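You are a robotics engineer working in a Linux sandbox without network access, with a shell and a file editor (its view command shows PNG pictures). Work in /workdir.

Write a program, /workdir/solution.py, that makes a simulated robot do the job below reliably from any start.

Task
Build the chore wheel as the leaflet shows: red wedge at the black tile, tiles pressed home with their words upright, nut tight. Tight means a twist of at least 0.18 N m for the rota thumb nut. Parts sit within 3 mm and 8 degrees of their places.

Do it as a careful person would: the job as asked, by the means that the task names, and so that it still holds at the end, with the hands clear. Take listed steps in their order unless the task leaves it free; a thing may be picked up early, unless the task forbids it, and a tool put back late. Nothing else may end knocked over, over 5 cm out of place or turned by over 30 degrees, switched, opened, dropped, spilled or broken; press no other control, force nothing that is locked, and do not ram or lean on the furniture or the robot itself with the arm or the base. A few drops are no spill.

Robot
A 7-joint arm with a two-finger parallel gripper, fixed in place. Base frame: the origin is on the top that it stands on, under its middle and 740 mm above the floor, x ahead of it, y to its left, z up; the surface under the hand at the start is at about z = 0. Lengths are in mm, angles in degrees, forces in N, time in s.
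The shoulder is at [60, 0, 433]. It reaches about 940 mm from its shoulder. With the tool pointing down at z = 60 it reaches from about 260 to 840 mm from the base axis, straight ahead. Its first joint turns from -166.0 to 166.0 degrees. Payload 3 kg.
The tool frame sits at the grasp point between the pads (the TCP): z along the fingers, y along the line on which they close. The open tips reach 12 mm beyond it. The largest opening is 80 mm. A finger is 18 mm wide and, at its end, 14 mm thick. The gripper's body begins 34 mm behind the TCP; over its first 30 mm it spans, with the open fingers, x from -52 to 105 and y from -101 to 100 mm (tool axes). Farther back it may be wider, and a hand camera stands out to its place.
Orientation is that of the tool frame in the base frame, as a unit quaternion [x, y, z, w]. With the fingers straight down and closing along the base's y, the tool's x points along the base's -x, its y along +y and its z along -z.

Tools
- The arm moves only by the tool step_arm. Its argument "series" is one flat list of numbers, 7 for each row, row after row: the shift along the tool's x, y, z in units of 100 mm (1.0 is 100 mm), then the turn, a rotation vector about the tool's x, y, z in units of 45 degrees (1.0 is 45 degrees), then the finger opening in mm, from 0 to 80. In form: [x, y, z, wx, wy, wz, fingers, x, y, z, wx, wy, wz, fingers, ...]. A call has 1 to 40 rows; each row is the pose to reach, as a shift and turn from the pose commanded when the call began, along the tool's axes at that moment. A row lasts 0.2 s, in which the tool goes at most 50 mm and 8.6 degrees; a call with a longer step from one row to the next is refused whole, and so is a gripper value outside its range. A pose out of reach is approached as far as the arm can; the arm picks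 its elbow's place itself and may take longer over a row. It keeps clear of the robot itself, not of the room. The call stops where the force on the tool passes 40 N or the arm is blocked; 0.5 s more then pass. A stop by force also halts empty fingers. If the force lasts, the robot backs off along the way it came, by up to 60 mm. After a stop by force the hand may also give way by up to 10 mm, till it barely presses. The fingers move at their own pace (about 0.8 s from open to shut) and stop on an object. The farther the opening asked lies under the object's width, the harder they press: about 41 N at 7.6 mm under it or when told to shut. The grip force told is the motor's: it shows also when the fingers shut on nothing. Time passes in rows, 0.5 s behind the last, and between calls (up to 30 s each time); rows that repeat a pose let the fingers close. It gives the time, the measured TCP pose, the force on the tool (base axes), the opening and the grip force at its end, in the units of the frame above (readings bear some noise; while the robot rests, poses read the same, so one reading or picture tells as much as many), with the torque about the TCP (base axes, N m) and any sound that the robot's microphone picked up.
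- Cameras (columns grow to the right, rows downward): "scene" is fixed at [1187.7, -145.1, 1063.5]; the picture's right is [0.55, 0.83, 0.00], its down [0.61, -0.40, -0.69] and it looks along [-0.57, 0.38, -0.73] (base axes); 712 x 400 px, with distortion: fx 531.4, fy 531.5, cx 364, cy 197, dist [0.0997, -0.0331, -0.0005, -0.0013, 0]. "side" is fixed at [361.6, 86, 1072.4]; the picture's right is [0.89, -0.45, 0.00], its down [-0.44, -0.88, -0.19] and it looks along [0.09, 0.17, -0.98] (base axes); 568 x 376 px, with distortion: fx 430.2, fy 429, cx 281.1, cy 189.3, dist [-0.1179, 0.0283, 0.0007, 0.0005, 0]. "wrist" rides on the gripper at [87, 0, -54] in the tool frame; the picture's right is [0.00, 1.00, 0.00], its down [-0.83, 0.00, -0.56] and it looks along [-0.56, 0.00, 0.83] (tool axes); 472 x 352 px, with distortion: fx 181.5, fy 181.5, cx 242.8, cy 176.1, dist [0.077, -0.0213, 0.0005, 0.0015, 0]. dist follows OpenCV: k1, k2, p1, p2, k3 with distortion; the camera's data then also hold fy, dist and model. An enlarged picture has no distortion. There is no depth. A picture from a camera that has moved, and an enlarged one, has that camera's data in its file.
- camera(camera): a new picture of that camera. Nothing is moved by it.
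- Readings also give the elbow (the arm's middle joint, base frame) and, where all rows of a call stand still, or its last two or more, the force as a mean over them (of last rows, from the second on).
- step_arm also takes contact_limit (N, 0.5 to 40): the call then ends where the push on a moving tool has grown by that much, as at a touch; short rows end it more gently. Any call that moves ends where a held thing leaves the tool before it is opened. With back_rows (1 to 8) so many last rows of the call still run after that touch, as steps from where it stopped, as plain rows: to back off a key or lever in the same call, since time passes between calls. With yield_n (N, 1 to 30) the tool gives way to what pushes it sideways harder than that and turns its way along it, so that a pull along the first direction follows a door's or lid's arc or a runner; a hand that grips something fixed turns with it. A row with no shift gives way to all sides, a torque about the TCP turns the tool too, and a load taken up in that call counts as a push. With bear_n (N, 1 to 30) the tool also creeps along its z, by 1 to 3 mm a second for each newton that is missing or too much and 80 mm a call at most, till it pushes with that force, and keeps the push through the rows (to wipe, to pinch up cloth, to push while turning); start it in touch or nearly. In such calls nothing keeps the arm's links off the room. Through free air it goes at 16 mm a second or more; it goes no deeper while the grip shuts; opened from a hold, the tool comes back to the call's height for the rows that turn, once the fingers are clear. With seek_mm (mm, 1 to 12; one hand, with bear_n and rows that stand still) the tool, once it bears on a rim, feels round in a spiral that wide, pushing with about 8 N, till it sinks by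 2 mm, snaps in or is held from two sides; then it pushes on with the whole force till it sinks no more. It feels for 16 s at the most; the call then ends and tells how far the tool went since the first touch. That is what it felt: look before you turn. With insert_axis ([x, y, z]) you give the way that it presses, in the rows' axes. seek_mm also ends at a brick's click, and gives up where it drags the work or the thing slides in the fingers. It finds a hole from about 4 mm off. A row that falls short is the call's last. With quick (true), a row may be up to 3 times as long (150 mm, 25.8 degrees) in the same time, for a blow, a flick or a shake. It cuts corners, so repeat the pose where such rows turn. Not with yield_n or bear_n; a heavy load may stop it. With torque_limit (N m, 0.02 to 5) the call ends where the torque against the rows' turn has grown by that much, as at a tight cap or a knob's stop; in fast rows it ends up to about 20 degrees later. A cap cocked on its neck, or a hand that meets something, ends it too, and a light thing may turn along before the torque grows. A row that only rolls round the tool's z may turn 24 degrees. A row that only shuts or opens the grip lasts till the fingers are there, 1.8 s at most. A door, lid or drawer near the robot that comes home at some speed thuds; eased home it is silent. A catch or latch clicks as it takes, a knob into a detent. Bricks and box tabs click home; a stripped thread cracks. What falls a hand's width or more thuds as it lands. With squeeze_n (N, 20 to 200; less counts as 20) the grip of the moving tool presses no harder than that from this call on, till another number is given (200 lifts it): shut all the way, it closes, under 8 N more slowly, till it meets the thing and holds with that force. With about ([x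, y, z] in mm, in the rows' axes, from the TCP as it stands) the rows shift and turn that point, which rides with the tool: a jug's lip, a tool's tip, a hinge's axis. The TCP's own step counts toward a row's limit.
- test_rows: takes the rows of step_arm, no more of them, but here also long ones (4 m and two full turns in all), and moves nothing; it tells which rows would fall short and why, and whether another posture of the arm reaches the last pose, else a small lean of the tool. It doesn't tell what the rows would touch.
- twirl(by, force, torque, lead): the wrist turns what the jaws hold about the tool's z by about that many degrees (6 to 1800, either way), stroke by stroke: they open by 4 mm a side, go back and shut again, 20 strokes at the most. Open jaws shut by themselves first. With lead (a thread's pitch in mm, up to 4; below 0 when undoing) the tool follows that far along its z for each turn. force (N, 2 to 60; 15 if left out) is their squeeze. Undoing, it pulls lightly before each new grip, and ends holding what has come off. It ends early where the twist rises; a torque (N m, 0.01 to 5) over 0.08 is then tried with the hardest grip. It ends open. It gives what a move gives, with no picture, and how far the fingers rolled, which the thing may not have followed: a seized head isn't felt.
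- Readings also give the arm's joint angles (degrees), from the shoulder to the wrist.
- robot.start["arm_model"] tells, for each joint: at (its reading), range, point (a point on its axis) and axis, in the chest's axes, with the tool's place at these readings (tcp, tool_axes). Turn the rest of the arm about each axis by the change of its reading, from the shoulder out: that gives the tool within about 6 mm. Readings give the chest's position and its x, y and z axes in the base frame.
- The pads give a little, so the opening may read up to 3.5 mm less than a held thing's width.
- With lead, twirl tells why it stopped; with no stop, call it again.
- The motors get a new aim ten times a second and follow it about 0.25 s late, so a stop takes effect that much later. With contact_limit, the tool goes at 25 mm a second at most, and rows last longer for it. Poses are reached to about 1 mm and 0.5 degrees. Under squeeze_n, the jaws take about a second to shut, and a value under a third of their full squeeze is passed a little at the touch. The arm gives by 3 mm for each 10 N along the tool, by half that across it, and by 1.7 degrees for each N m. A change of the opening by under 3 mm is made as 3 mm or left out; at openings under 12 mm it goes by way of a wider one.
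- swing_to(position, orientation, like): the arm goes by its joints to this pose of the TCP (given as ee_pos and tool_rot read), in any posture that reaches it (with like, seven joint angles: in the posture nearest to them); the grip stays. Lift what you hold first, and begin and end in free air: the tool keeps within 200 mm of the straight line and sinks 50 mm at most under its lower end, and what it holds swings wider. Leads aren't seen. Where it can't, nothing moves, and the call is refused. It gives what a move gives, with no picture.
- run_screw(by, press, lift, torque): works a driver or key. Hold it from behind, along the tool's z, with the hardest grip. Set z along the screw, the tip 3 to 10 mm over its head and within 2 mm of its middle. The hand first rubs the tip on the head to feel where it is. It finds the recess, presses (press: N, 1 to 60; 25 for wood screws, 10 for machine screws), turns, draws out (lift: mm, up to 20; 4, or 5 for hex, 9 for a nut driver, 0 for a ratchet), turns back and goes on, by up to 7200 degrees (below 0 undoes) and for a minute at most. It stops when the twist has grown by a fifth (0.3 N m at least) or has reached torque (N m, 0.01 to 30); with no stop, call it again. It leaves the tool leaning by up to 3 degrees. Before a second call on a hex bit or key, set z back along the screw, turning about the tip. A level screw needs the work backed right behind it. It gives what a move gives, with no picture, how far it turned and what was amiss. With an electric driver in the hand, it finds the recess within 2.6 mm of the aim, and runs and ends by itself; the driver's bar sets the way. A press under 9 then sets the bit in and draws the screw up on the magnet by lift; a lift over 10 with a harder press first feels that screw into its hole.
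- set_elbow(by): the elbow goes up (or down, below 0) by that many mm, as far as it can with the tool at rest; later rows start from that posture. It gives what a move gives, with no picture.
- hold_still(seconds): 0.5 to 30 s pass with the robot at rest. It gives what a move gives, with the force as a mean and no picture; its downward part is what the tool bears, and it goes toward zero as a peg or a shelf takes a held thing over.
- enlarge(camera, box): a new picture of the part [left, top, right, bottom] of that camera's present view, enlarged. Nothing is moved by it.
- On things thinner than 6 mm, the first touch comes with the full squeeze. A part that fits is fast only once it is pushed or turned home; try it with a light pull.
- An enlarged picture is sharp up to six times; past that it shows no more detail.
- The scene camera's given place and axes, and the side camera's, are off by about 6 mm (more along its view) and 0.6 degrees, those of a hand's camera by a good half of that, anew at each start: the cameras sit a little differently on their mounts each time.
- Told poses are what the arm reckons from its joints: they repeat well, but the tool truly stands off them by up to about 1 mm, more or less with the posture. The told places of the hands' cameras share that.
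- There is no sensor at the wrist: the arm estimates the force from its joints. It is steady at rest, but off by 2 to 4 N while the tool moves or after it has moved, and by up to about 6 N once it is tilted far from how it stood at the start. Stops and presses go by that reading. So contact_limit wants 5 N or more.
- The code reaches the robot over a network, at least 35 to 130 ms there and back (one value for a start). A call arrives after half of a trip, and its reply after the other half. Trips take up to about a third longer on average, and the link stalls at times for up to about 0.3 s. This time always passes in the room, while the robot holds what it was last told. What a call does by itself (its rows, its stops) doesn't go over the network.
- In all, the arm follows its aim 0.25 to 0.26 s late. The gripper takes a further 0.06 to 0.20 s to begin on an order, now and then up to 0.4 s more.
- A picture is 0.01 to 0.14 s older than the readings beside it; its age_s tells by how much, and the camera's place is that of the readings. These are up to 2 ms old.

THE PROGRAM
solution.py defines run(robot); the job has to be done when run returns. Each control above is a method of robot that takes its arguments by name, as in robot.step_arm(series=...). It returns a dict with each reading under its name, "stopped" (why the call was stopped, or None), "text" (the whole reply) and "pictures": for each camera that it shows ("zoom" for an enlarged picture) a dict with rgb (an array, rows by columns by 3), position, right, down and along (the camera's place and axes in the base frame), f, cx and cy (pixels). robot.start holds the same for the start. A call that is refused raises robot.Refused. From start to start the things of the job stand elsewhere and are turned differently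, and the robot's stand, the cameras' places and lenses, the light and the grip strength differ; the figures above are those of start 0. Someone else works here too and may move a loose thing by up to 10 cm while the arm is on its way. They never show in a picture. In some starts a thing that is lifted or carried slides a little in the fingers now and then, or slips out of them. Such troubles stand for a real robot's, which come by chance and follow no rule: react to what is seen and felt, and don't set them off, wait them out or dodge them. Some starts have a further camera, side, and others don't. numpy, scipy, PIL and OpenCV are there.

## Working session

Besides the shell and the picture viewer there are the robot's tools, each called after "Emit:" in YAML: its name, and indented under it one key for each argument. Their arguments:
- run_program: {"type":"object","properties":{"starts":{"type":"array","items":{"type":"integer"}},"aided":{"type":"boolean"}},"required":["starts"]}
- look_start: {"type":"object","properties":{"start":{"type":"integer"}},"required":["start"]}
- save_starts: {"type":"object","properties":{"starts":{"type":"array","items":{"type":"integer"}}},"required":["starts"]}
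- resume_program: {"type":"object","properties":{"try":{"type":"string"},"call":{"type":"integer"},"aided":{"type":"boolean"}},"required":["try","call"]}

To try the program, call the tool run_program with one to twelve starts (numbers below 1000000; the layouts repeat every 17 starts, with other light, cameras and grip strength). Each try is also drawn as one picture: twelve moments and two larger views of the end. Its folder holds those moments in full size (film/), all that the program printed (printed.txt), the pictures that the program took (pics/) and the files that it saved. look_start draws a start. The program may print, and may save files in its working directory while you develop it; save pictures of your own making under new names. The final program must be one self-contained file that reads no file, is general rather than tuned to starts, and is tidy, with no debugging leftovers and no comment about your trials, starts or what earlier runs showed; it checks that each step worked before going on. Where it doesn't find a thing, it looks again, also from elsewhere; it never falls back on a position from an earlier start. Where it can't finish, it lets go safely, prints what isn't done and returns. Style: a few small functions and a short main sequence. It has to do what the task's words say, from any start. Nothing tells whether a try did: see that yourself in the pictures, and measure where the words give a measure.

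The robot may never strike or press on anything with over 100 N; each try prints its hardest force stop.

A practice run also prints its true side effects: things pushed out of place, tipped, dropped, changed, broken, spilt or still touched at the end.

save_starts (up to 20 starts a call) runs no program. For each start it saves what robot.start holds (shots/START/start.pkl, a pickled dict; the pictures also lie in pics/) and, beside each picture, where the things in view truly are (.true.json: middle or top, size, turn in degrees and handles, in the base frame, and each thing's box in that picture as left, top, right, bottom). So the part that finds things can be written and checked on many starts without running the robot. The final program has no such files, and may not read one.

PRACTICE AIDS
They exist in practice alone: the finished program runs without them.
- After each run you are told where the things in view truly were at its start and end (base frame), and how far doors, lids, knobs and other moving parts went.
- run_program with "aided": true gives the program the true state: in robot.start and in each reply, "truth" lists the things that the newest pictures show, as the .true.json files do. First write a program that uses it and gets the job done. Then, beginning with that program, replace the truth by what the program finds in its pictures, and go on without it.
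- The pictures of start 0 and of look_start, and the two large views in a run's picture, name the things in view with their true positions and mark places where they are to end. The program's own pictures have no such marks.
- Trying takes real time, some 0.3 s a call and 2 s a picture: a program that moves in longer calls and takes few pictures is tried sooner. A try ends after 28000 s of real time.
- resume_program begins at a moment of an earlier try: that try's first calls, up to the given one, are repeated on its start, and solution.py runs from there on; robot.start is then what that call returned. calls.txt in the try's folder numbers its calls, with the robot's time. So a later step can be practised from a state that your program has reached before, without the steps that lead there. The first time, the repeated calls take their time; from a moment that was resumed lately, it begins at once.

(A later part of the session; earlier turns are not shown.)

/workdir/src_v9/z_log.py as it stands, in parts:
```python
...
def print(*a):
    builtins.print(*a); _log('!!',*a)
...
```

Emit:
run_program:
  starts: [126,127,128,129,130,131,132,133,134,135,136,137]

```text
start 126: the program ran to its end; ended at 813 s after 394 calls; force stops 0; side effects: none; picture: runs/076_start126/film.png
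truly, at the start (base frame, mm): rota board middle [392.0, 300.0, 41.0], turned 1.0 degrees; nylon spacer middle [188.0, 241.0, 9.0], turned -180.0 degrees; rota disc middle [120.0, 368.0, 23.0], turned 0.0 degrees; hub cap middle [52.0, 240.0, 17.0], turned -180.0 degrees; red room wedge middle [626.0, 239.0, 17.0], turned 0.0 degrees; yellow room wedge middle [626.0, 401.0, 17.0], turned 0.0 degrees; blue room wedge middle [626.0, 320.0, 17.0], turned 0.0 degrees; rota thumb nut middle [120.0, 241.0, 12.0], turned -180.0 degrees; black bins tile middle [736.0, 234.0, 13.0], turned 90.0 degrees; green floors tile middle [736.0, 406.0, 13.0], turned 90.0 degrees; purple bath tile middle [736.0, 320.0, 13.0], turned 90.0 degrees; grey piece tray middle [666.0, 320.0, 6.0], turned 0.0 degrees
truly, at the end (base frame, mm): rota board middle [390.0, 297.0, 41.0], turned 1.0 degrees; rota disc middle [390.0, 277.0, 47.0], turned 2.0 degrees; hub cap middle [391.0, 277.0, 58.0], turned 157.0 degrees; red room wedge middle [389.0, 317.0, 46.0], turned 2.0 degrees; yellow room wedge middle [426.0, 258.0, 46.0], turned -119.0 degrees; blue room wedge middle [355.0, 255.0, 46.0], turned 121.0 degrees; rota thumb nut middle [390.0, 277.0, 79.0], turned 94.0 degrees; black bins tile middle [389.0, 374.0, 27.0], turned 1.0 degrees; green floors tile middle [485.0, 208.0, 27.0], turned 1.0 degrees; purple bath tile middle [297.0, 205.0, 27.0], turned 1.0 degrees; chore wheel leaflet middle [421.0, 580.0, 133.0], turned -2.0 degrees; grey disc tray middle [120.0, 323.0, 6.0], turned 0.0 degrees; grey piece tray middle [666.0, 320.0, 6.0], turned 0.0 degrees; blue network plug middle [718.0, 496.0, 7.0], turned -157.0 degrees
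disc - it slipped out of the fingers
The chore wheel is built and its nut is tight.

start 127: the program ran to its end; ended at 718 s after 353 calls; force stops 0; side effects: none; picture: runs/076_start127/film.png
truly, at the start (base frame, mm): rota board middle [327.0, 316.0, 41.0], turned 2.0 degrees; nylon spacer middle [123.0, 238.0, 9.0], turned 180.0 degrees; rota disc middle [55.0, 365.0, 23.0], turned 0.0 degrees; hub cap middle [-13.0, 238.0, 17.0], turned 180.0 degrees; red room wedge middle [598.0, 230.0, 17.0], turned 6.0 degrees; yellow room wedge middle [580.0, 391.0, 17.0], turned 6.0 degrees; blue room wedge middle [589.0, 311.0, 17.0], turned 6.0 degrees; rota thumb nut middle [55.0, 238.0, 12.0], turned 180.0 degrees; black bins tile middle [708.0, 237.0, 13.0], turned 96.0 degrees; green floors tile middle [689.0, 408.0, 13.0], turned 96.0 degrees; purple bath tile middle [699.0, 322.0, 13.0], turned 96.0 degrees; green t-shirt middle [-29.0, 588.0, 46.0], its own corners (two of the hem, then the upper outer ends) [[14.0, 687.0, 2.0], [-4.0, 655.0, 2.0], [-68.0, 686.0, 31.0], [-54.0, 685.0, 4.0]], the middle of its top edge [-50.0, 530.0, 79.0], 12% lying open; grey disc tray middle [55.0, 320.0, 6.0], turned 0.0 degrees; chore wheel leaflet middle [366.0, 608.0, 133.0], turned 0.0 degrees; peg tub middle [-213.0, 660.0, 20.0], turned 0.0 degrees
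truly, at the end (base frame, mm): rota board middle [326.0, 314.0, 41.0], turned 2.0 degrees; nylon spacer middle [326.0, 294.0, 23.0], turned 92.0 degrees; rota disc middle [326.0, 293.0, 47.0], turned 2.0 degrees; hub cap middle [326.0, 293.0, 58.0], turned 91.0 degrees; red room wedge middle [326.0, 333.0, 46.0], turned 2.0 degrees; yellow room wedge middle [362.0, 274.0, 46.0], turned -118.0 degrees; blue room wedge middle [292.0, 272.0, 46.0], turned 122.0 degrees; rota thumb nut middle [327.0, 294.0, 79.0], turned 76.0 degrees; black bins tile middle [324.0, 391.0, 27.0], turned 2.0 degrees; green floors tile middle [423.0, 226.0, 27.0], turned 2.0 degrees; purple bath tile middle [235.0, 221.0, 27.0], turned 2.0 degrees; grey disc tray middle [55.0, 320.0, 6.0], turned 0.0 degrees; chore wheel leaflet middle [366.0, 608.0, 133.0], turned 0.0 degrees; grey piece tray middle [629.0, 315.0, 6.0], turned 6.0 degrees; blue network plug middle [668.0, 496.0, 7.0], turned -157.0 degrees
The chore wheel is built and its nut is tight.

start 128: the program ran to its end; ended at 791 s after 397 calls; force stops 0; side effects: none; picture: runs/076_start128/film.png
truly, at the start (base frame, mm): rota board middle [279.0, 314.0, 41.0], turned 2.0 degrees; nylon spacer middle [73.0, 238.0, 9.0], turned 180.0 degrees; rota disc middle [5.0, 365.0, 23.0], turned 0.0 degrees; hub cap middle [-63.0, 238.0, 17.0], turned 180.0 degrees; red room wedge middle [532.0, 236.0, 17.0], turned -4.0 degrees; yellow room wedge middle [544.0, 397.0, 17.0], turned -4.0 degrees; blue room wedge middle [538.0, 317.0, 17.0], turned -4.0 degrees; rota thumb nut middle [5.0, 238.0, 12.0], turned 180.0 degrees; black bins tile middle [641.0, 222.0, 13.0], turned 86.0 degrees; green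 floors tile middle [654.0, 394.0, 13.0], turned 86.0 degrees; purple bath tile middle [648.0, 308.0, 13.0], turned 86.0 degrees; grey piece tray middle [578.0, 313.0, 6.0], turned -4.0 degrees
truly, at the end (base frame, mm): rota board middle [280.0, 314.0, 41.0], turned 2.0 degrees; nylon spacer middle [280.0, 294.0, 23.0], turned 92.0 degrees; rota disc middle [280.0, 294.0, 47.0], turned 2.0 degrees; hub cap middle [281.0, 294.0, 58.0], turned 134.0 degrees; red room wedge middle [279.0, 334.0, 46.0], turned 2.0 degrees; yellow room wedge middle [316.0, 275.0, 46.0], turned -118.0 degrees; blue room wedge middle [247.0, 272.0, 46.0], turned 122.0 degrees; rota thumb nut middle [280.0, 294.0, 79.0], turned 75.0 degrees; black bins tile middle [277.0, 391.0, 27.0], turned 2.0 degrees; green floors tile middle [377.0, 227.0, 27.0], turned 2.0 degrees; purple bath tile middle [189.0, 220.0, 27.0], turned 2.0 degrees; chore wheel leaflet middle [284.0, 612.0, 133.0], turned -2.0 degrees; grey disc tray middle [5.0, 320.0, 6.0], turned 0.0 degrees; grey piece tray middle [578.0, 313.0, 6.0], turned -4.0 degrees; blue network plug middle [618.0, 496.0, 7.0], turned -157.0 degrees
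purple tile - the fingers met something
The chore wheel is built and its nut is tight.

start 129: the program ran to its end; ended at 762 s after 393 calls; force stops 0; side effects: none; picture: runs/076_start129/film.png
truly, at the start (base frame, mm): rota board middle [390.0, 320.0, 41.0], turned 0.0 degrees; nylon spacer middle [173.0, 238.0, 9.0], turned 180.0 degrees; rota disc middle [105.0, 365.0, 23.0], turned 0.0 degrees; hub cap middle [37.0, 238.0, 17.0], turned 180.0 degrees; red room wedge middle [629.0, 238.0, 17.0], turned 1.0 degrees; yellow room wedge middle [626.0, 400.0, 17.0], turned 1.0 degrees; blue room wedge middle [628.0, 319.0, 17.0], turned 1.0 degrees; rota thumb nut middle [105.0, 238.0, 12.0], turned 180.0 degrees; black bins tile middle [740.0, 235.0, 13.0], turned 91.0 degrees; green floors tile middle [736.0, 407.0, 13.0], turned 91.0 degrees; purple bath tile middle [738.0, 321.0, 13.0], turned 91.0 degrees; grey disc tray middle [105.0, 320.0, 6.0], turned 0.0 degrees; green t-shirt middle [21.0, 588.0, 46.0], its own corners (two of the hem, then the upper outer ends) [[64.0, 687.0, 2.0], [46.0, 655.0, 2.0], [-18.0, 686.0, 31.0], [-4.0, 685.0, 4.0]], the middle of its top edge [0.0, 530.0, 79.0], 12% lying open; chore wheel leaflet middle [375.0, 600.0, 133.0], turned -6.0 degrees
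truly, at the end (base frame, mm): rota board middle [388.0, 317.0, 41.0], turned 0.0 degrees; nylon spacer middle [388.0, 298.0, 23.0], turned 150.0 degrees; rota disc middle [388.0, 297.0, 47.0], turned 0.0 degrees; hub cap middle [388.0, 298.0, 58.0], turned 89.0 degrees; red room wedge middle [388.0, 337.0, 46.0], turned 0.0 degrees; yellow room wedge middle [422.0, 277.0, 46.0], turned -120.0 degrees; blue room wedge middle [353.0, 277.0, 46.0], turned 120.0 degrees; rota thumb nut middle [388.0, 297.0, 79.0], turned 83.0 degrees; black bins tile middle [388.0, 394.0, 27.0], turned 0.0 degrees; green floors tile middle [482.0, 227.0, 27.0], turned 0.0 degrees; purple bath tile middle [294.0, 228.0, 27.0], turned 0.0 degrees; chore wheel leaflet middle [375.0, 600.0, 133.0], turned -6.0 degrees; grey piece tray middle [668.0, 320.0, 6.0], turned 1.0 degrees; grey disc tray middle [105.0, 320.0, 6.0], turned 0.0 degrees; blue network plug middle [718.0, 496.0, 7.0], turned -157.0 degrees
nut - it slipped out of the fingers
The chore wheel is built and its nut is tight.

start 130: the program ran to its end; ended at 801 s after 410 calls; force stops 0; side effects: none; picture: runs/076_start130/film.png
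truly, at the start (base frame, mm): rota board middle [394.0, 323.0, 41.0], turned -5.0 degrees; nylon spacer middle [173.0, 238.0, 9.0], turned 180.0 degrees; rota disc middle [105.0, 365.0, 23.0], turned 0.0 degrees; hub cap middle [37.0, 238.0, 17.0], turned -180.0 degrees; red room wedge middle [646.0, 237.0, 17.0], turned 3.0 degrees; yellow room wedge middle [638.0, 399.0, 17.0], turned 3.0 degrees; blue room wedge middle [642.0, 318.0, 17.0], turned 3.0 degrees; rota thumb nut middle [105.0, 238.0, 12.0], turned -180.0 degrees; black bins tile middle [756.0, 237.0, 13.0], turned 93.0 degrees; green floors tile middle [748.0, 409.0, 13.0], turned 93.0 degrees; purple bath tile middle [752.0, 323.0, 13.0], turned 93.0 degrees; chore wheel leaflet middle [352.0, 593.0, 133.0], turned 3.0 degrees; green t-shirt middle [21.0, 588.0, 46.0], its own corners (two of the hem, then the upper outer ends) [[64.0, 687.0, 2.0], [45.0, 655.0, 2.0], [-19.0, 685.0, 31.0], [-5.0, 685.0, 4.0]], the middle of its top edge [0.0, 530.0, 79.0], 12% lying open; grey disc tray middle [105.0, 320.0, 6.0], turned 0.0 degrees; hulled strawberry middle [550.0, 790.0, 187.0], turned 180.0 degrees
truly, at the end (base frame, mm): rota board middle [392.0, 323.0, 41.0], turned -5.0 degrees; nylon spacer middle [389.0, 304.0, 23.0], turned 85.0 degrees; rota disc middle [390.0, 303.0, 47.0], turned -5.0 degrees; hub cap middle [390.0, 304.0, 58.0], turned 129.0 degrees; red room wedge middle [393.0, 343.0, 46.0], turned -5.0 degrees; yellow room wedge middle [423.0, 280.0, 46.0], turned -126.0 degrees; blue room wedge middle [354.0, 285.0, 46.0], turned 115.0 degrees; rota thumb nut middle [390.0, 303.0, 79.0], turned 83.0 degrees; black bins tile middle [398.0, 400.0, 27.0], turned -5.0 degrees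; green floors tile middle [477.0, 225.0, 27.0], turned -5.0 degrees; purple bath tile middle [290.0, 242.0, 27.0], turned -5.0 degrees; chore wheel leaflet middle [352.0, 593.0, 133.0], turned 3.0 degrees; grey piece tray middle [682.0, 320.0, 6.0], turned 3.0 degrees; grey disc tray middle [105.0, 320.0, 6.0], turned 0.0 degrees; blue network plug middle [718.0, 497.0, 7.0], turned -157.0 degrees; blue network plug middle [758.0, 497.0, 7.0], turned 29.0 degrees
disc - it is not where it was
The chore wheel is built and its nut is tight.

start 131: the program ran to its end; ended at 750 s after 362 calls; force stops 0; side effects: none; picture: runs/076_start131/film.png
truly, at the start (base frame, mm): rota board middle [251.0, -242.0, 41.0], turned -97.0 degrees; nylon spacer middle [188.0, -23.0, 9.0], turned 90.0 degrees; rota disc middle [315.0, 45.0, 23.0], turned -90.0 degrees; hub cap middle [188.0, 113.0, 17.0], turned 90.0 degrees; red room wedge middle [184.0, -486.0, 17.0], turned -90.0 degrees; yellow room wedge middle [346.0, -486.0, 17.0], turned -90.0 degrees; blue room wedge middle [265.0, -486.0, 17.0], turned -90.0 degrees; rota thumb nut middle [188.0, 45.0, 12.0], turned 90.0 degrees; black bins tile middle [179.0, -596.0, 13.0], turned 0.0 degrees; green floors tile middle [351.0, -596.0, 13.0], turned 0.0 degrees; purple bath tile middle [265.0, -596.0, 13.0], turned 0.0 degrees; grey piece tray middle [265.0, -526.0, 6.0], turned -90.0 degrees; chore wheel leaflet middle [543.0, -284.0, 133.0], turned -87.0 degrees; blue network plug middle [447.0, -568.0, 7.0], turned 113.0 degrees; blue network plug middle [447.0, -608.0, 7.0], turned -61.0 degrees
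truly, at the end (base frame, mm): rota board middle [251.0, -238.0, 41.0], turned -98.0 degrees; nylon spacer middle [232.0, -235.0, 23.0], turned -7.0 degrees; rota disc middle [231.0, -236.0, 47.0], turned -97.0 degrees; hub cap middle [231.0, -236.0, 58.0], turned -36.0 degrees; red room wedge middle [271.0, -240.0, 46.0], turned -97.0 degrees; yellow room wedge middle [207.0, -267.0, 46.0], turned 143.0 degrees; blue room wedge middle [216.0, -198.0, 46.0], turned 23.0 degrees; rota thumb nut middle [231.0, -236.0, 79.0], turned -37.0 degrees; black bins tile middle [328.0, -249.0, 27.0], turned -98.0 degrees; green floors tile middle [149.0, -319.0, 27.0], turned -98.0 degrees; purple bath tile middle [175.0, -133.0, 27.0], turned -98.0 degrees; chore wheel leaflet middle [543.0, -284.0, 133.0], turned -87.0 degrees; grey piece tray middle [265.0, -526.0, 6.0], turned -90.0 degrees; grey disc tray middle [270.0, 45.0, 6.0], turned -90.0 degrees; blue network plug middle [447.0, -568.0, 7.0], turned 113.0 degrees; blue network plug middle [447.0, -608.0, 7.0], turned -61.0 degrees
The chore wheel is built and its nut is tight.

start 132: the program ran to its end; ended at 814 s after 398 calls; force stops 0; side effects: none; picture: runs/076_start132/film.png
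truly, at the start (base frame, mm): rota board middle [293.0, 293.0, 41.0], turned 8.0 degrees; nylon spacer middle [74.0, 242.0, 9.0], turned -177.0 degrees; rota disc middle [-2.0, 365.0, 23.0], turned 3.0 degrees; hub cap middle [-62.0, 234.0, 17.0], turned -177.0 degrees; red room wedge middle [535.0, 239.0, 17.0], turned 0.0 degrees; yellow room wedge middle [535.0, 401.0, 17.0], turned 0.0 degrees; blue room wedge middle [535.0, 320.0, 17.0], turned 0.0 degrees; rota thumb nut middle [6.0, 238.0, 12.0], turned -177.0 degrees; black bins tile middle [645.0, 234.0, 13.0], turned 90.0 degrees; green floors tile middle [645.0, 406.0, 13.0], turned 90.0 degrees; purple bath tile middle [645.0, 320.0, 13.0], turned 90.0 degrees; grey piece tray middle [575.0, 320.0, 6.0], turned 0.0 degrees
truly, at the end (base frame, mm): rota board middle [292.0, 293.0, 41.0], turned 8.0 degrees; nylon spacer middle [295.0, 273.0, 23.0], turned 102.0 degrees; rota disc middle [295.0, 273.0, 47.0], turned 7.0 degrees; hub cap middle [295.0, 273.0, 58.0], turned 156.0 degrees; red room wedge middle [290.0, 312.0, 46.0], turned 8.0 degrees; yellow room wedge middle [332.0, 257.0, 46.0], turned -113.0 degrees; blue room wedge middle [263.0, 248.0, 46.0], turned 128.0 degrees; rota thumb nut middle [295.0, 273.0, 79.0], turned 84.0 degrees; black bins tile middle [282.0, 369.0, 27.0], turned 8.0 degrees; green floors tile middle [397.0, 216.0, 27.0], turned 8.0 degrees; purple bath tile middle [211.0, 191.0, 27.0], turned 8.0 degrees; chore wheel leaflet middle [269.0, 590.0, 133.0], turned 5.0 degrees; grey piece tray middle [575.0, 320.0, 6.0], turned 0.0 degrees; grey disc tray middle [1.0, 320.0, 6.0], turned 3.0 degrees; blue network plug middle [618.0, 496.0, 7.0], turned -157.0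 degrees
disc - the fingers met something
disc - it slipped out of the fingers
The chore wheel is built and its nut is tight.

start 133: the program ran to its end; ended at 816 s after 412 calls; force stops 0; side effects: none; picture: runs/076_start133/film.png
truly, at the start (base frame, mm): rota board middle [377.0, 356.0, 41.0], turned 1.0 degrees; nylon spacer middle [173.0, 238.0, 9.0], turned 180.0 degrees; rota disc middle [105.0, 365.0, 23.0], turned 0.0 degrees; hub cap middle [37.0, 238.0, 17.0], turned 180.0 degrees; red room wedge middle [615.0, 231.0, 17.0], turned -6.0 degrees; yellow room wedge middle [633.0, 392.0, 17.0], turned -6.0 degrees; blue room wedge middle [624.0, 311.0, 17.0], turned -6.0 degrees; rota thumb nut middle [105.0, 238.0, 12.0], turned 180.0 degrees; black bins tile middle [724.0, 213.0, 13.0], turned 84.0 degrees; green floors tile middle [743.0, 384.0, 13.0], turned 84.0 degrees; purple bath tile middle [733.0, 299.0, 13.0], turned 84.0 degrees; grey piece tray middle [664.0, 306.0, 6.0], turned -6.0 degrees
truly, at the end (base frame, mm): rota board middle [377.0, 356.0, 41.0], turned 1.0 degrees; nylon spacer middle [378.0, 336.0, 23.0], turned 137.0 degrees; rota disc middle [377.0, 335.0, 47.0], turned 1.0 degrees; hub cap middle [377.0, 336.0, 58.0], turned 136.0 degrees; red room wedge middle [377.0, 376.0, 46.0], turned 1.0 degrees; yellow room wedge middle [413.0, 316.0, 46.0], turned -119.0 degrees; blue room wedge middle [343.0, 315.0, 46.0], turned 121.0 degrees; rota thumb nut middle [377.0, 336.0, 79.0], turned 90.0 degrees; black bins tile middle [375.0, 433.0, 27.0], turned 1.0 degrees; green floors tile middle [473.0, 268.0, 27.0], turned 1.0 degrees; purple bath tile middle [285.0, 263.0, 27.0], turned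 2.0 degrees; chore wheel leaflet middle [373.0, 611.0, 133.0], turned 2.0 degrees; grey disc tray middle [105.0, 320.0, 6.0], turned 0.0 degrees; grey piece tray middle [664.0, 306.0, 6.0], turned -6.0 degrees; blue network plug middle [718.0, 496.0, 7.0], turned -157.0 degrees; blue network plug middle [758.0, 496.0, 7.0], turned 29.0 degrees
green tile - the fingers met something
blue wedge - the fingers missed it
The chore wheel is built and its nut is tight.

start 134: the program ran to its end; ended at 761 s after 372 calls; force stops 0; side effects: none; picture: runs/076_start134/film.png
truly, at the start (base frame, mm): rota board middle [261.0, -383.0, 41.0], turned -86.0 degrees; nylon spacer middle [188.0, -173.0, 9.0], turned 90.0 degrees; rota disc middle [315.0, -105.0, 23.0], turned -90.0 degrees; hub cap middle [188.0, -37.0, 17.0], turned 90.0 degrees; red room wedge middle [190.0, -635.0, 17.0], turned -90.0 degrees; yellow room wedge middle [352.0, -635.0, 17.0], turned -90.0 degrees; blue room wedge middle [271.0, -635.0, 17.0], turned -90.0 degrees; rota thumb nut middle [188.0, -105.0, 12.0], turned 90.0 degrees; black bins tile middle [184.0, -745.0, 13.0], turned 0.0 degrees; green floors tile middle [356.0, -745.0, 13.0], turned 0.0 degrees; purple bath tile middle [270.0, -745.0, 13.0], turned 0.0 degrees; chore wheel leaflet middle [519.0, -397.0, 133.0], turned -89.0 degrees; green t-shirt middle [538.0, -21.0, 46.0], its own corners (two of the hem, then the upper outer ends) [[637.0, -63.0, 2.0], [605.0, -45.0, 2.0], [635.0, 19.0, 31.0], [635.0, 5.0, 4.0]], the middle of its top edge [480.0, 1.0, 79.0], 12% lying open; grey disc tray middle [270.0, -105.0, 6.0], turned -90.0 degrees
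truly, at the end (base frame, mm): rota board middle [261.0, -380.0, 41.0], turned -86.0 degrees; nylon spacer middle [241.0, -382.0, 23.0], turned 80.0 degrees; rota disc middle [241.0, -382.0, 47.0], turned -86.0 degrees; hub cap middle [241.0, -382.0, 58.0], turned -44.0 degrees; red room wedge middle [281.0, -379.0, 46.0], turned -86.0 degrees; yellow room wedge middle [224.0, -418.0, 46.0], turned 154.0 degrees; blue room wedge middle [219.0, -349.0, 46.0], turned 34.0 degrees; rota thumb nut middle [241.0, -381.0, 79.0], turned 31.0 degrees; black bins tile middle [338.0, -374.0, 27.0], turned -86.0 degrees; green floors tile middle [178.0, -480.0, 27.0], turned -86.0 degrees; purple bath tile middle [165.0, -293.0, 27.0], turned -86.0 degrees; chore wheel leaflet middle [519.0, -397.0, 133.0], turned -89.0 degrees; grey disc tray middle [270.0, -105.0, 6.0], turned -90.0 degrees; grey piece tray middle [270.0, -675.0, 6.0], turned -90.0 degrees; blue network plug middle [447.0, -718.0, 7.0], turned 113.0 degrees
The chore wheel is built and its nut is tight.

start 135: the program ran to its end; ended at 1237 s after 611 calls; force stops 0; side effects: none; picture: runs/076_start135/film.png
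truly, at the start (base frame, mm): rota board middle [315.0, -248.0, 41.0], turned -90.0 degrees; nylon spacer middle [235.0, -30.0, 9.0], turned 87.0 degrees; rota disc middle [366.0, 32.0, 23.0], turned -93.0 degrees; hub cap middle [243.0, 106.0, 17.0], turned 87.0 degrees; red room wedge middle [240.0, -483.0, 17.0], turned -90.0 degrees; yellow room wedge middle [402.0, -482.0, 17.0], turned -90.0 degrees; blue room wedge middle [321.0, -482.0, 17.0], turned -90.0 degrees; rota thumb nut middle [239.0, 38.0, 12.0], turned 87.0 degrees; black bins tile middle [235.0, -593.0, 13.0], turned 0.0 degrees; green floors tile middle [407.0, -592.0, 13.0], turned 0.0 degrees; purple bath tile middle [321.0, -592.0, 13.0], turned 0.0 degrees
truly, at the end (base frame, mm): rota board middle [311.0, -260.0, 41.0], turned -86.0 degrees; nylon spacer middle [291.0, -261.0, 23.0], turned 15.0 degrees; rota disc middle [290.0, -261.0, 47.0], turned -87.0 degrees; hub cap middle [291.0, -261.0, 58.0], turned -119.0 degrees; red room wedge middle [330.0, -259.0, 46.0], turned -87.0 degrees; yellow room wedge middle [273.0, -297.0, 46.0], turned 153.0 degrees; blue room wedge middle [268.0, -228.0, 46.0], turned 33.0 degrees; rota thumb nut middle [291.0, -261.0, 79.0], turned -66.0 degrees; black bins tile middle [388.0, -255.0, 27.0], turned -86.0 degrees; green floors tile middle [227.0, -359.0, 27.0], turned -86.0 degrees; purple bath tile middle [215.0, -172.0, 27.0], turned -86.0 degrees; chore wheel leaflet middle [584.0, -226.0, 133.0], turned -92.0 degrees; grey piece tray middle [321.0, -522.0, 6.0], turned -90.0 degrees; grey disc tray middle [321.0, 34.0, 6.0], turned -93.0 degrees; blue network plug middle [497.0, -568.0, 7.0], turned 113.0 degrees; blue network plug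 middle [497.0, -608.0, 7.0], turned -61.0 degrees
green tile - the arm fell short
green tile - it slipped out of the fingers
green tile - it is not where it was
green tile - it is not where it was
green tile - it is not where it was
green tile - it is not where it was
green tile - it is not where it was
green tile - it slipped out of the fingers
cap - the fingers met something
cap - the arm fell short
cap - the arm fell short
cap - the arm fell short
cap - the arm fell short
nut - it slipped out of the fingers
The chore wheel is built and its nut is tight.

start 136: the program ran to its end; ended at 732 s after 359 calls; force stops 0; side effects: none; picture: runs/076_start136/film.png
truly, at the start (base frame, mm): rota board middle [387.0, 317.0, 41.0], turned -4.0 degrees; nylon spacer middle [173.0, 238.0, 9.0], turned 180.0 degrees; rota disc middle [105.0, 365.0, 23.0], turned 0.0 degrees; hub cap middle [37.0, 238.0, 17.0], turned 180.0 degrees; red room wedge middle [629.0, 241.0, 17.0], turned -4.0 degrees; yellow room wedge middle [640.0, 403.0, 17.0], turned -4.0 degrees; blue room wedge middle [635.0, 322.0, 17.0], turned -4.0 degrees; rota thumb nut middle [105.0, 238.0, 12.0], turned 180.0 degrees; black bins tile middle [739.0, 228.0, 13.0], turned 86.0 degrees; green floors tile middle [750.0, 400.0, 13.0], turned 86.0 degrees; purple bath tile middle [745.0, 314.0, 13.0], turned 86.0 degrees; grey piece tray middle [675.0, 319.0, 6.0], turned -4.0 degrees
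truly, at the end (base frame, mm): rota board middle [385.0, 317.0, 41.0], turned -4.0 degrees; nylon spacer middle [383.0, 298.0, 23.0], turned 92.0 degrees; rota disc middle [383.0, 297.0, 47.0], turned -5.0 degrees; hub cap middle [383.0, 297.0, 58.0], turned 128.0 degrees; red room wedge middle [386.0, 337.0, 46.0], turned -5.0 degrees; yellow room wedge middle [416.0, 274.0, 46.0], turned -125.0 degrees; blue room wedge middle [346.0, 280.0, 46.0], turned 115.0 degrees; rota thumb nut middle [383.0, 297.0, 79.0], turned 86.0 degrees; black bins tile middle [391.0, 394.0, 27.0], turned -4.0 degrees; green floors tile middle [472.0, 220.0, 27.0], turned -4.0 degrees; purple bath tile middle [284.0, 235.0, 27.0], turned -4.0 degrees; chore wheel leaflet middle [364.0, 619.0, 133.0], turned 1.0 degrees; grey disc tray middle [105.0, 320.0, 6.0], turned 0.0 degrees; grey piece tray middle [675.0, 319.0, 6.0], turned -4.0 degrees; blue network plug middle [718.0, 496.0, 7.0], turned -157.0 degrees
The chore wheel is built and its nut is tight.

start 137: the program ran to its end; ended at 736 s after 365 calls; force stops 0; side effects: none; picture: runs/076_start137/film.png
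truly, at the start (base frame, mm): rota board middle [304.0, 305.0, 41.0], turned 1.0 degrees; nylon spacer middle [76.0, 242.0, 9.0], turned -179.0 degrees; rota disc middle [6.0, 368.0, 23.0], turned 1.0 degrees; hub cap middle [-59.0, 239.0, 17.0], turned -179.0 degrees; red room wedge middle [535.0, 239.0, 17.0], turned 0.0 degrees; yellow room wedge middle [535.0, 401.0, 17.0], turned 0.0 degrees; blue room wedge middle [535.0, 320.0, 17.0], turned 0.0 degrees; rota thumb nut middle [9.0, 241.0, 12.0], turned -179.0 degrees; black bins tile middle [645.0, 234.0, 13.0], turned 90.0 degrees; green floors tile middle [645.0, 406.0, 13.0], turned 90.0 degrees; purple bath tile middle [645.0, 320.0, 13.0], turned 90.0 degrees; chore wheel leaflet middle [352.0, 612.0, 133.0], turned 2.0 degrees; hulled strawberry middle [450.0, 790.0, 187.0], turned 180.0 degrees; green t-shirt middle [-79.0, 589.0, 46.0], its own corners (two of the hem, then the upper outer ends) [[-36.0, 687.0, 2.0], [-54.0, 655.0, 2.0], [-118.0, 686.0, 31.0], [-104.0, 685.0, 4.0]], the middle of its top edge [-100.0, 530.0, 79.0], 12% lying open; grey disc tray middle [7.0, 323.0, 6.0], turned 1.0 degrees; hulled strawberry middle [450.0, 840.0, 187.0], turned 180.0 degrees
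truly, at the end (base frame, mm): rota board middle [302.0, 305.0, 41.0], turned 1.0 degrees; nylon spacer middle [303.0, 285.0, 23.0], turned 108.0 degrees; rota disc middle [303.0, 284.0, 47.0], turned 1.0 degrees; hub cap middle [303.0, 285.0, 58.0], turned 85.0 degrees; red room wedge middle [302.0, 324.0, 46.0], turned 1.0 degrees; yellow room wedge middle [338.0, 265.0, 46.0], turned -119.0 degrees; blue room wedge middle [269.0, 263.0, 46.0], turned 121.0 degrees; rota thumb nut middle [303.0, 285.0, 79.0], turned 77.0 degrees; black bins tile middle [301.0, 382.0, 27.0], turned 1.0 degrees; green floors tile middle [398.0, 216.0, 27.0], turned 1.0 degrees; purple bath tile middle [210.0, 213.0, 27.0], turned 1.0 degrees; grey piece tray middle [575.0, 320.0, 6.0], turned 0.0 degrees; chore wheel leaflet middle [352.0, 612.0, 133.0], turned 2.0 degrees; grey disc tray middle [7.0, 323.0, 6.0], turned 1.0 degrees; blue network plug middle [618.0, 496.0, 7.0], turned -157.0 degrees; blue network plug middle [658.0, 496.0, 7.0], turned 29.0 degrees
The chore wheel is built and its nut is tight.
```

```bash
cd /workdir; md5sum solution.py runs/076_start137/solution.py; python3 - <<'EOF'
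import numpy as np
# start: board, disc, cap, red, yellow, blue, nut, black, green, purple as (x, y, yaw), from the reply's true end places
E={126:[(390,297,1),(390,277,2),(391,277,0),(389,317,2),(426,258,-119),(355,255,121),(390,277,0),(389,374,1),(485,208,1),(297,205,1)],
127:[(326,314,2),(326,293,2),(326,293,0),(326,333,2),(362,274,-118),(292,272,122),(327,294,0),(324,391,2),(423,226,2),(235,221,2)],
128:[(280,314,2),(280,294,2),(281,294,0),(279,334,2),(316,275,-118),(247,272,122),(280,294,0),(277,391,2),(377,227,2),(189,220,2)],
129:[(388,317,0),(388,297,0),(388,298,0),(388,337,0),(422,277,-120),(353,277,120),(388,297,0),(388,394,0),(482,227,0),(294,228,0)],
130:[(392,323,-5),(390,303,-5),(390,304,0),(393,343,-5),(423,280,-126),(354,285,115),(390,303,0),(398,400,-5),(477,225,-5),(290,242,-5)],
131:[(251,-238,-98),(231,-236,-97),(231,-236,0),(271,-240,-97),(207,-267,143),(216,-198,23),(231,-236,0),(328,-249,-98),(149,-319,-98),(175,-133,-98)],
132:[(292,293,8),(295,273,7),(295,273,0),(290,312,8),(332,257,-113),(263,248,128),(295,273,0),(282,369,8),(397,216,8),(211,191,8)],
133:[(377,356,1),(377,335,1),(377,336,0),(377,376,1),(413,316,-119),(343,315,121),(377,336,0),(375,433,1),(473,268,1),(285,263,2)],
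134:[(261,-380,-86),(241,-382,-86),(241,-382,0),(281,-379,-86),(224,-418,154),(219,-349,34),(241,-381,0),(338,-374,-86),(178,-480,-86),(165,-293,-86)],
135:[(311,-260,-86),(290,-261,-87),(291,-261,0),(330,-259,-87),(273,-297,153),(268,-228,33),(291,-261,0),(388,-255,-86),(227,-359,-86),(215,-172,-86)],
136:[(385,317,-4),(383,297,-5),(383,297,0),(386,337,-5),(416,274,-125),(346,280,115),(383,297,0),(391,394,-4),(472,220,-4),(284,235,-4)],
137:[(302,305,1),(303,284,1),(303,285,0),(302,324,1),(338,265,-119),(269,263,121),(303,285,0),(301,382,1),(398,216,1),(210,213,1)]}
R=lambda a:np.array([[np.cos(np.radians(a)),-np.sin(np.radians(a))],[np.sin(np.radians(a)),np.cos(np.radians(a))]])
W=[(0,0,None),(0,0,None)]+[(*R(a)@[0,40.2],a) for a in (0,-120,120)]+[(0,0,None),(0,97,0),(94,-70,0),(-94,-70,0)]
for s,(b,*ps) in E.items():
    o=np.array(b[:2])-R(b[2])@[0,20]
    print(s,'worst mm %.1f'%max(np.linalg.norm(p[:2]-o-R(b[2])@w[:2]) for p,w in zip(ps,W)),'worst deg',max(abs((p[2]-b[2]-w[2]+180)%360-180) for p,w in zip(ps,W) if w[2] is not None))
EOF
grep -c twirl runs/076_start1*/calls.txt | tr '\n' ' '; grep -i -h 'hardest\|force stop' runs/076_start1*/printed.txt | head
```

```text
3e17575836bd969963abe9a5d575fd35  solution.py
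3e17575836bd969963abe9a5d575fd35  runs/076_start137/solution.py
126 worst mm 1.6 worst deg 1
127 worst mm 1.4 worst deg 0
128 worst mm 0.8 worst deg 0
129 worst mm 1.0 worst deg 0
130 worst mm 1.1 worst deg 1
131 worst mm 0.8 worst deg 1
132 worst mm 1.3 worst deg 1
133 worst mm 1.4 worst deg 1
134 worst mm 1.0 worst deg 0
135 worst mm 1.3 worst deg 1
136 worst mm 1.6 worst deg 1
137 worst mm 1.7 worst deg 0
runs/076_start126/calls.txt:4 runs/076_start127/calls.txt:4 runs/076_start128/calls.txt:4 runs/076_start129/calls.txt:4 runs/076_start130/calls.txt:4 runs/076_start131/calls.txt:4 runs/076_start132/calls.txt:4 runs/076_start133/calls.txt:4 runs/076_start134/calls.txt:4 runs/076_start135/calls.txt:5 runs/076_start136/calls.txt:4 runs/076_start137/calls.txt:4 
```

View /workdir/runs/076_start135/film.png

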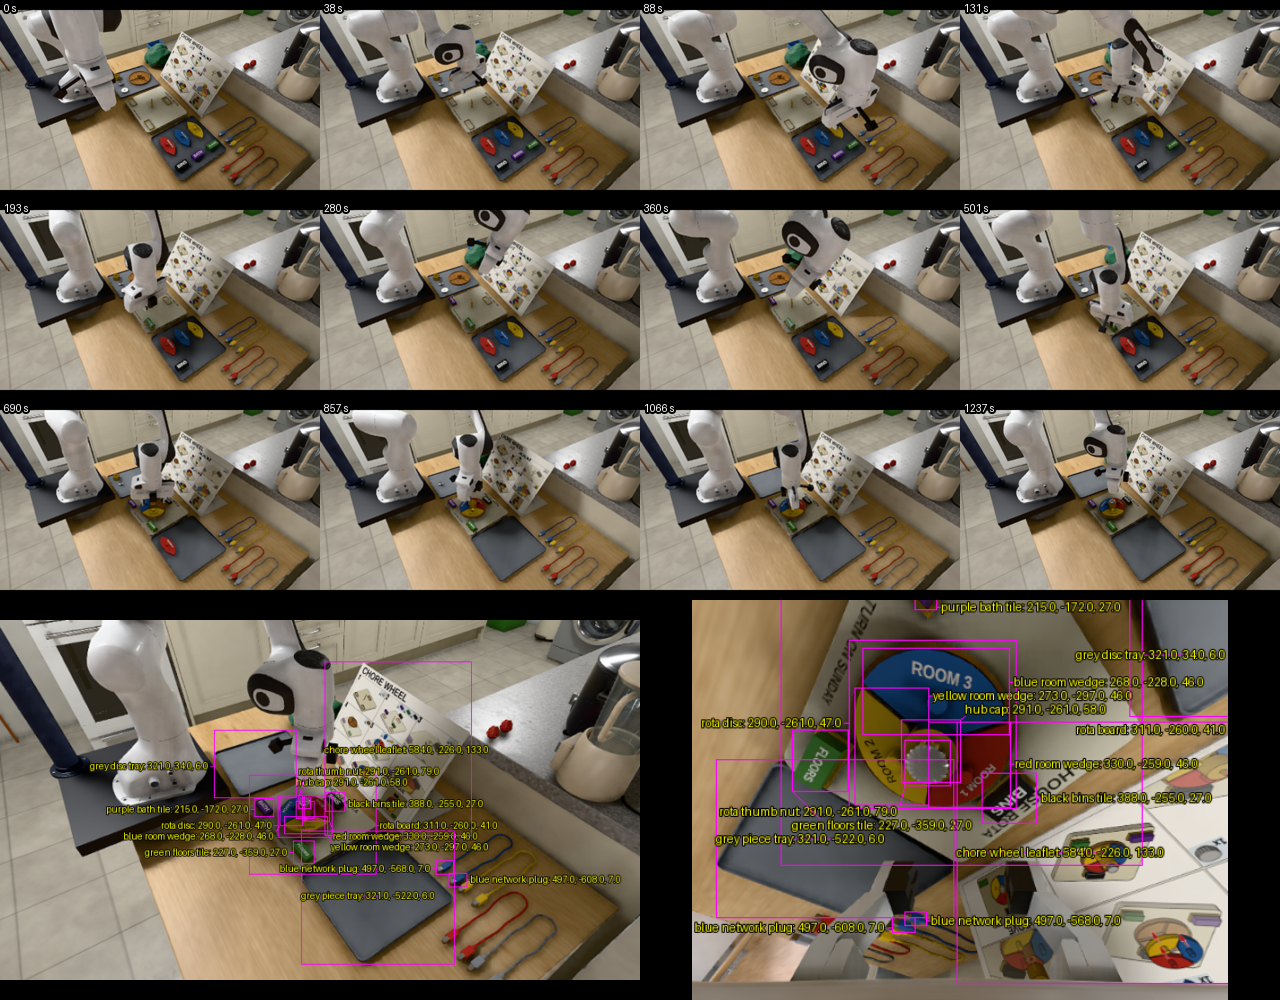

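View /workdir/runs/076_start126/film.png

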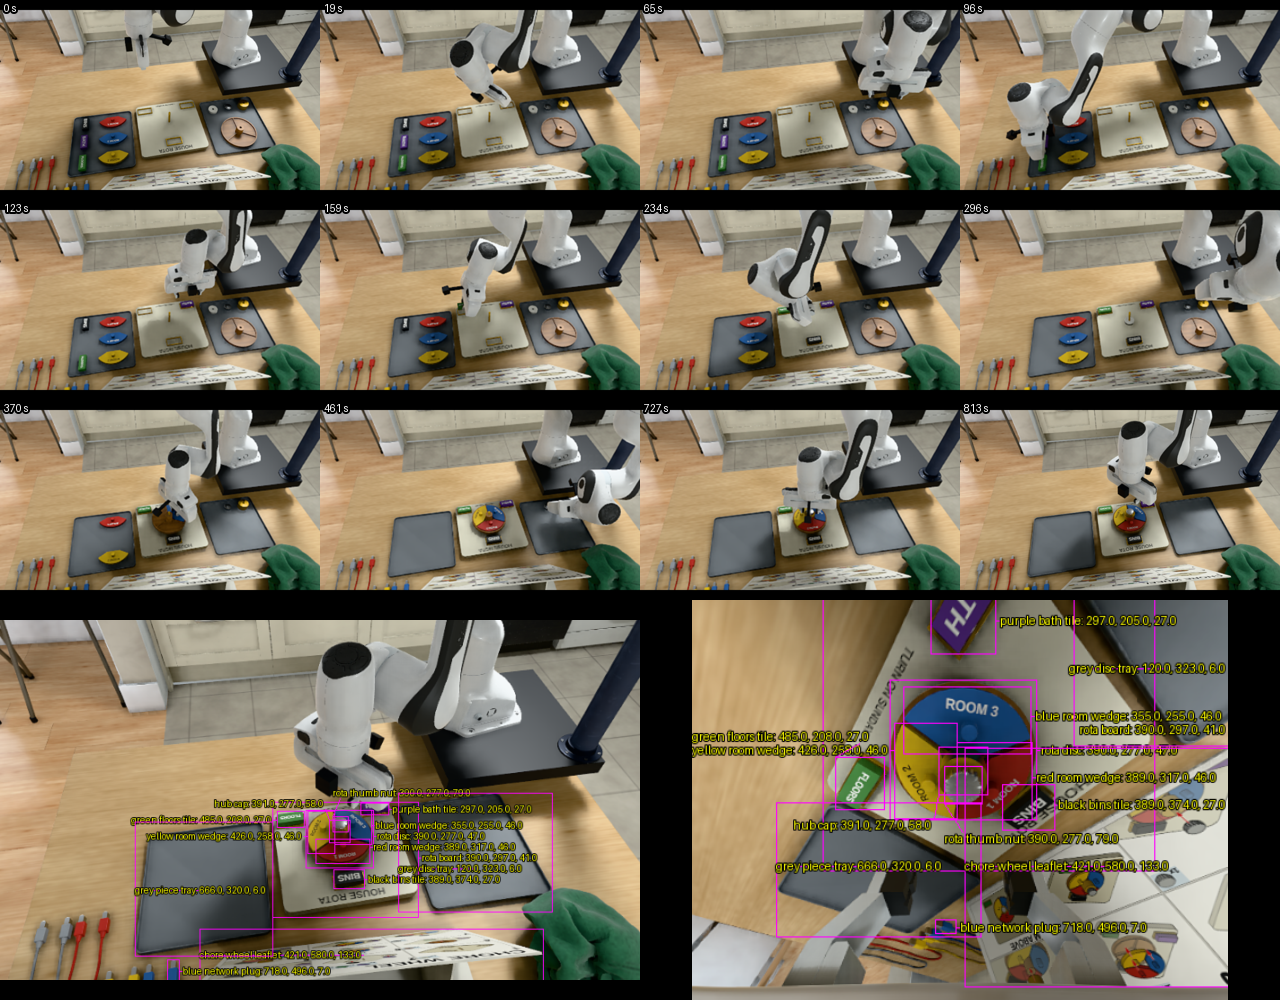

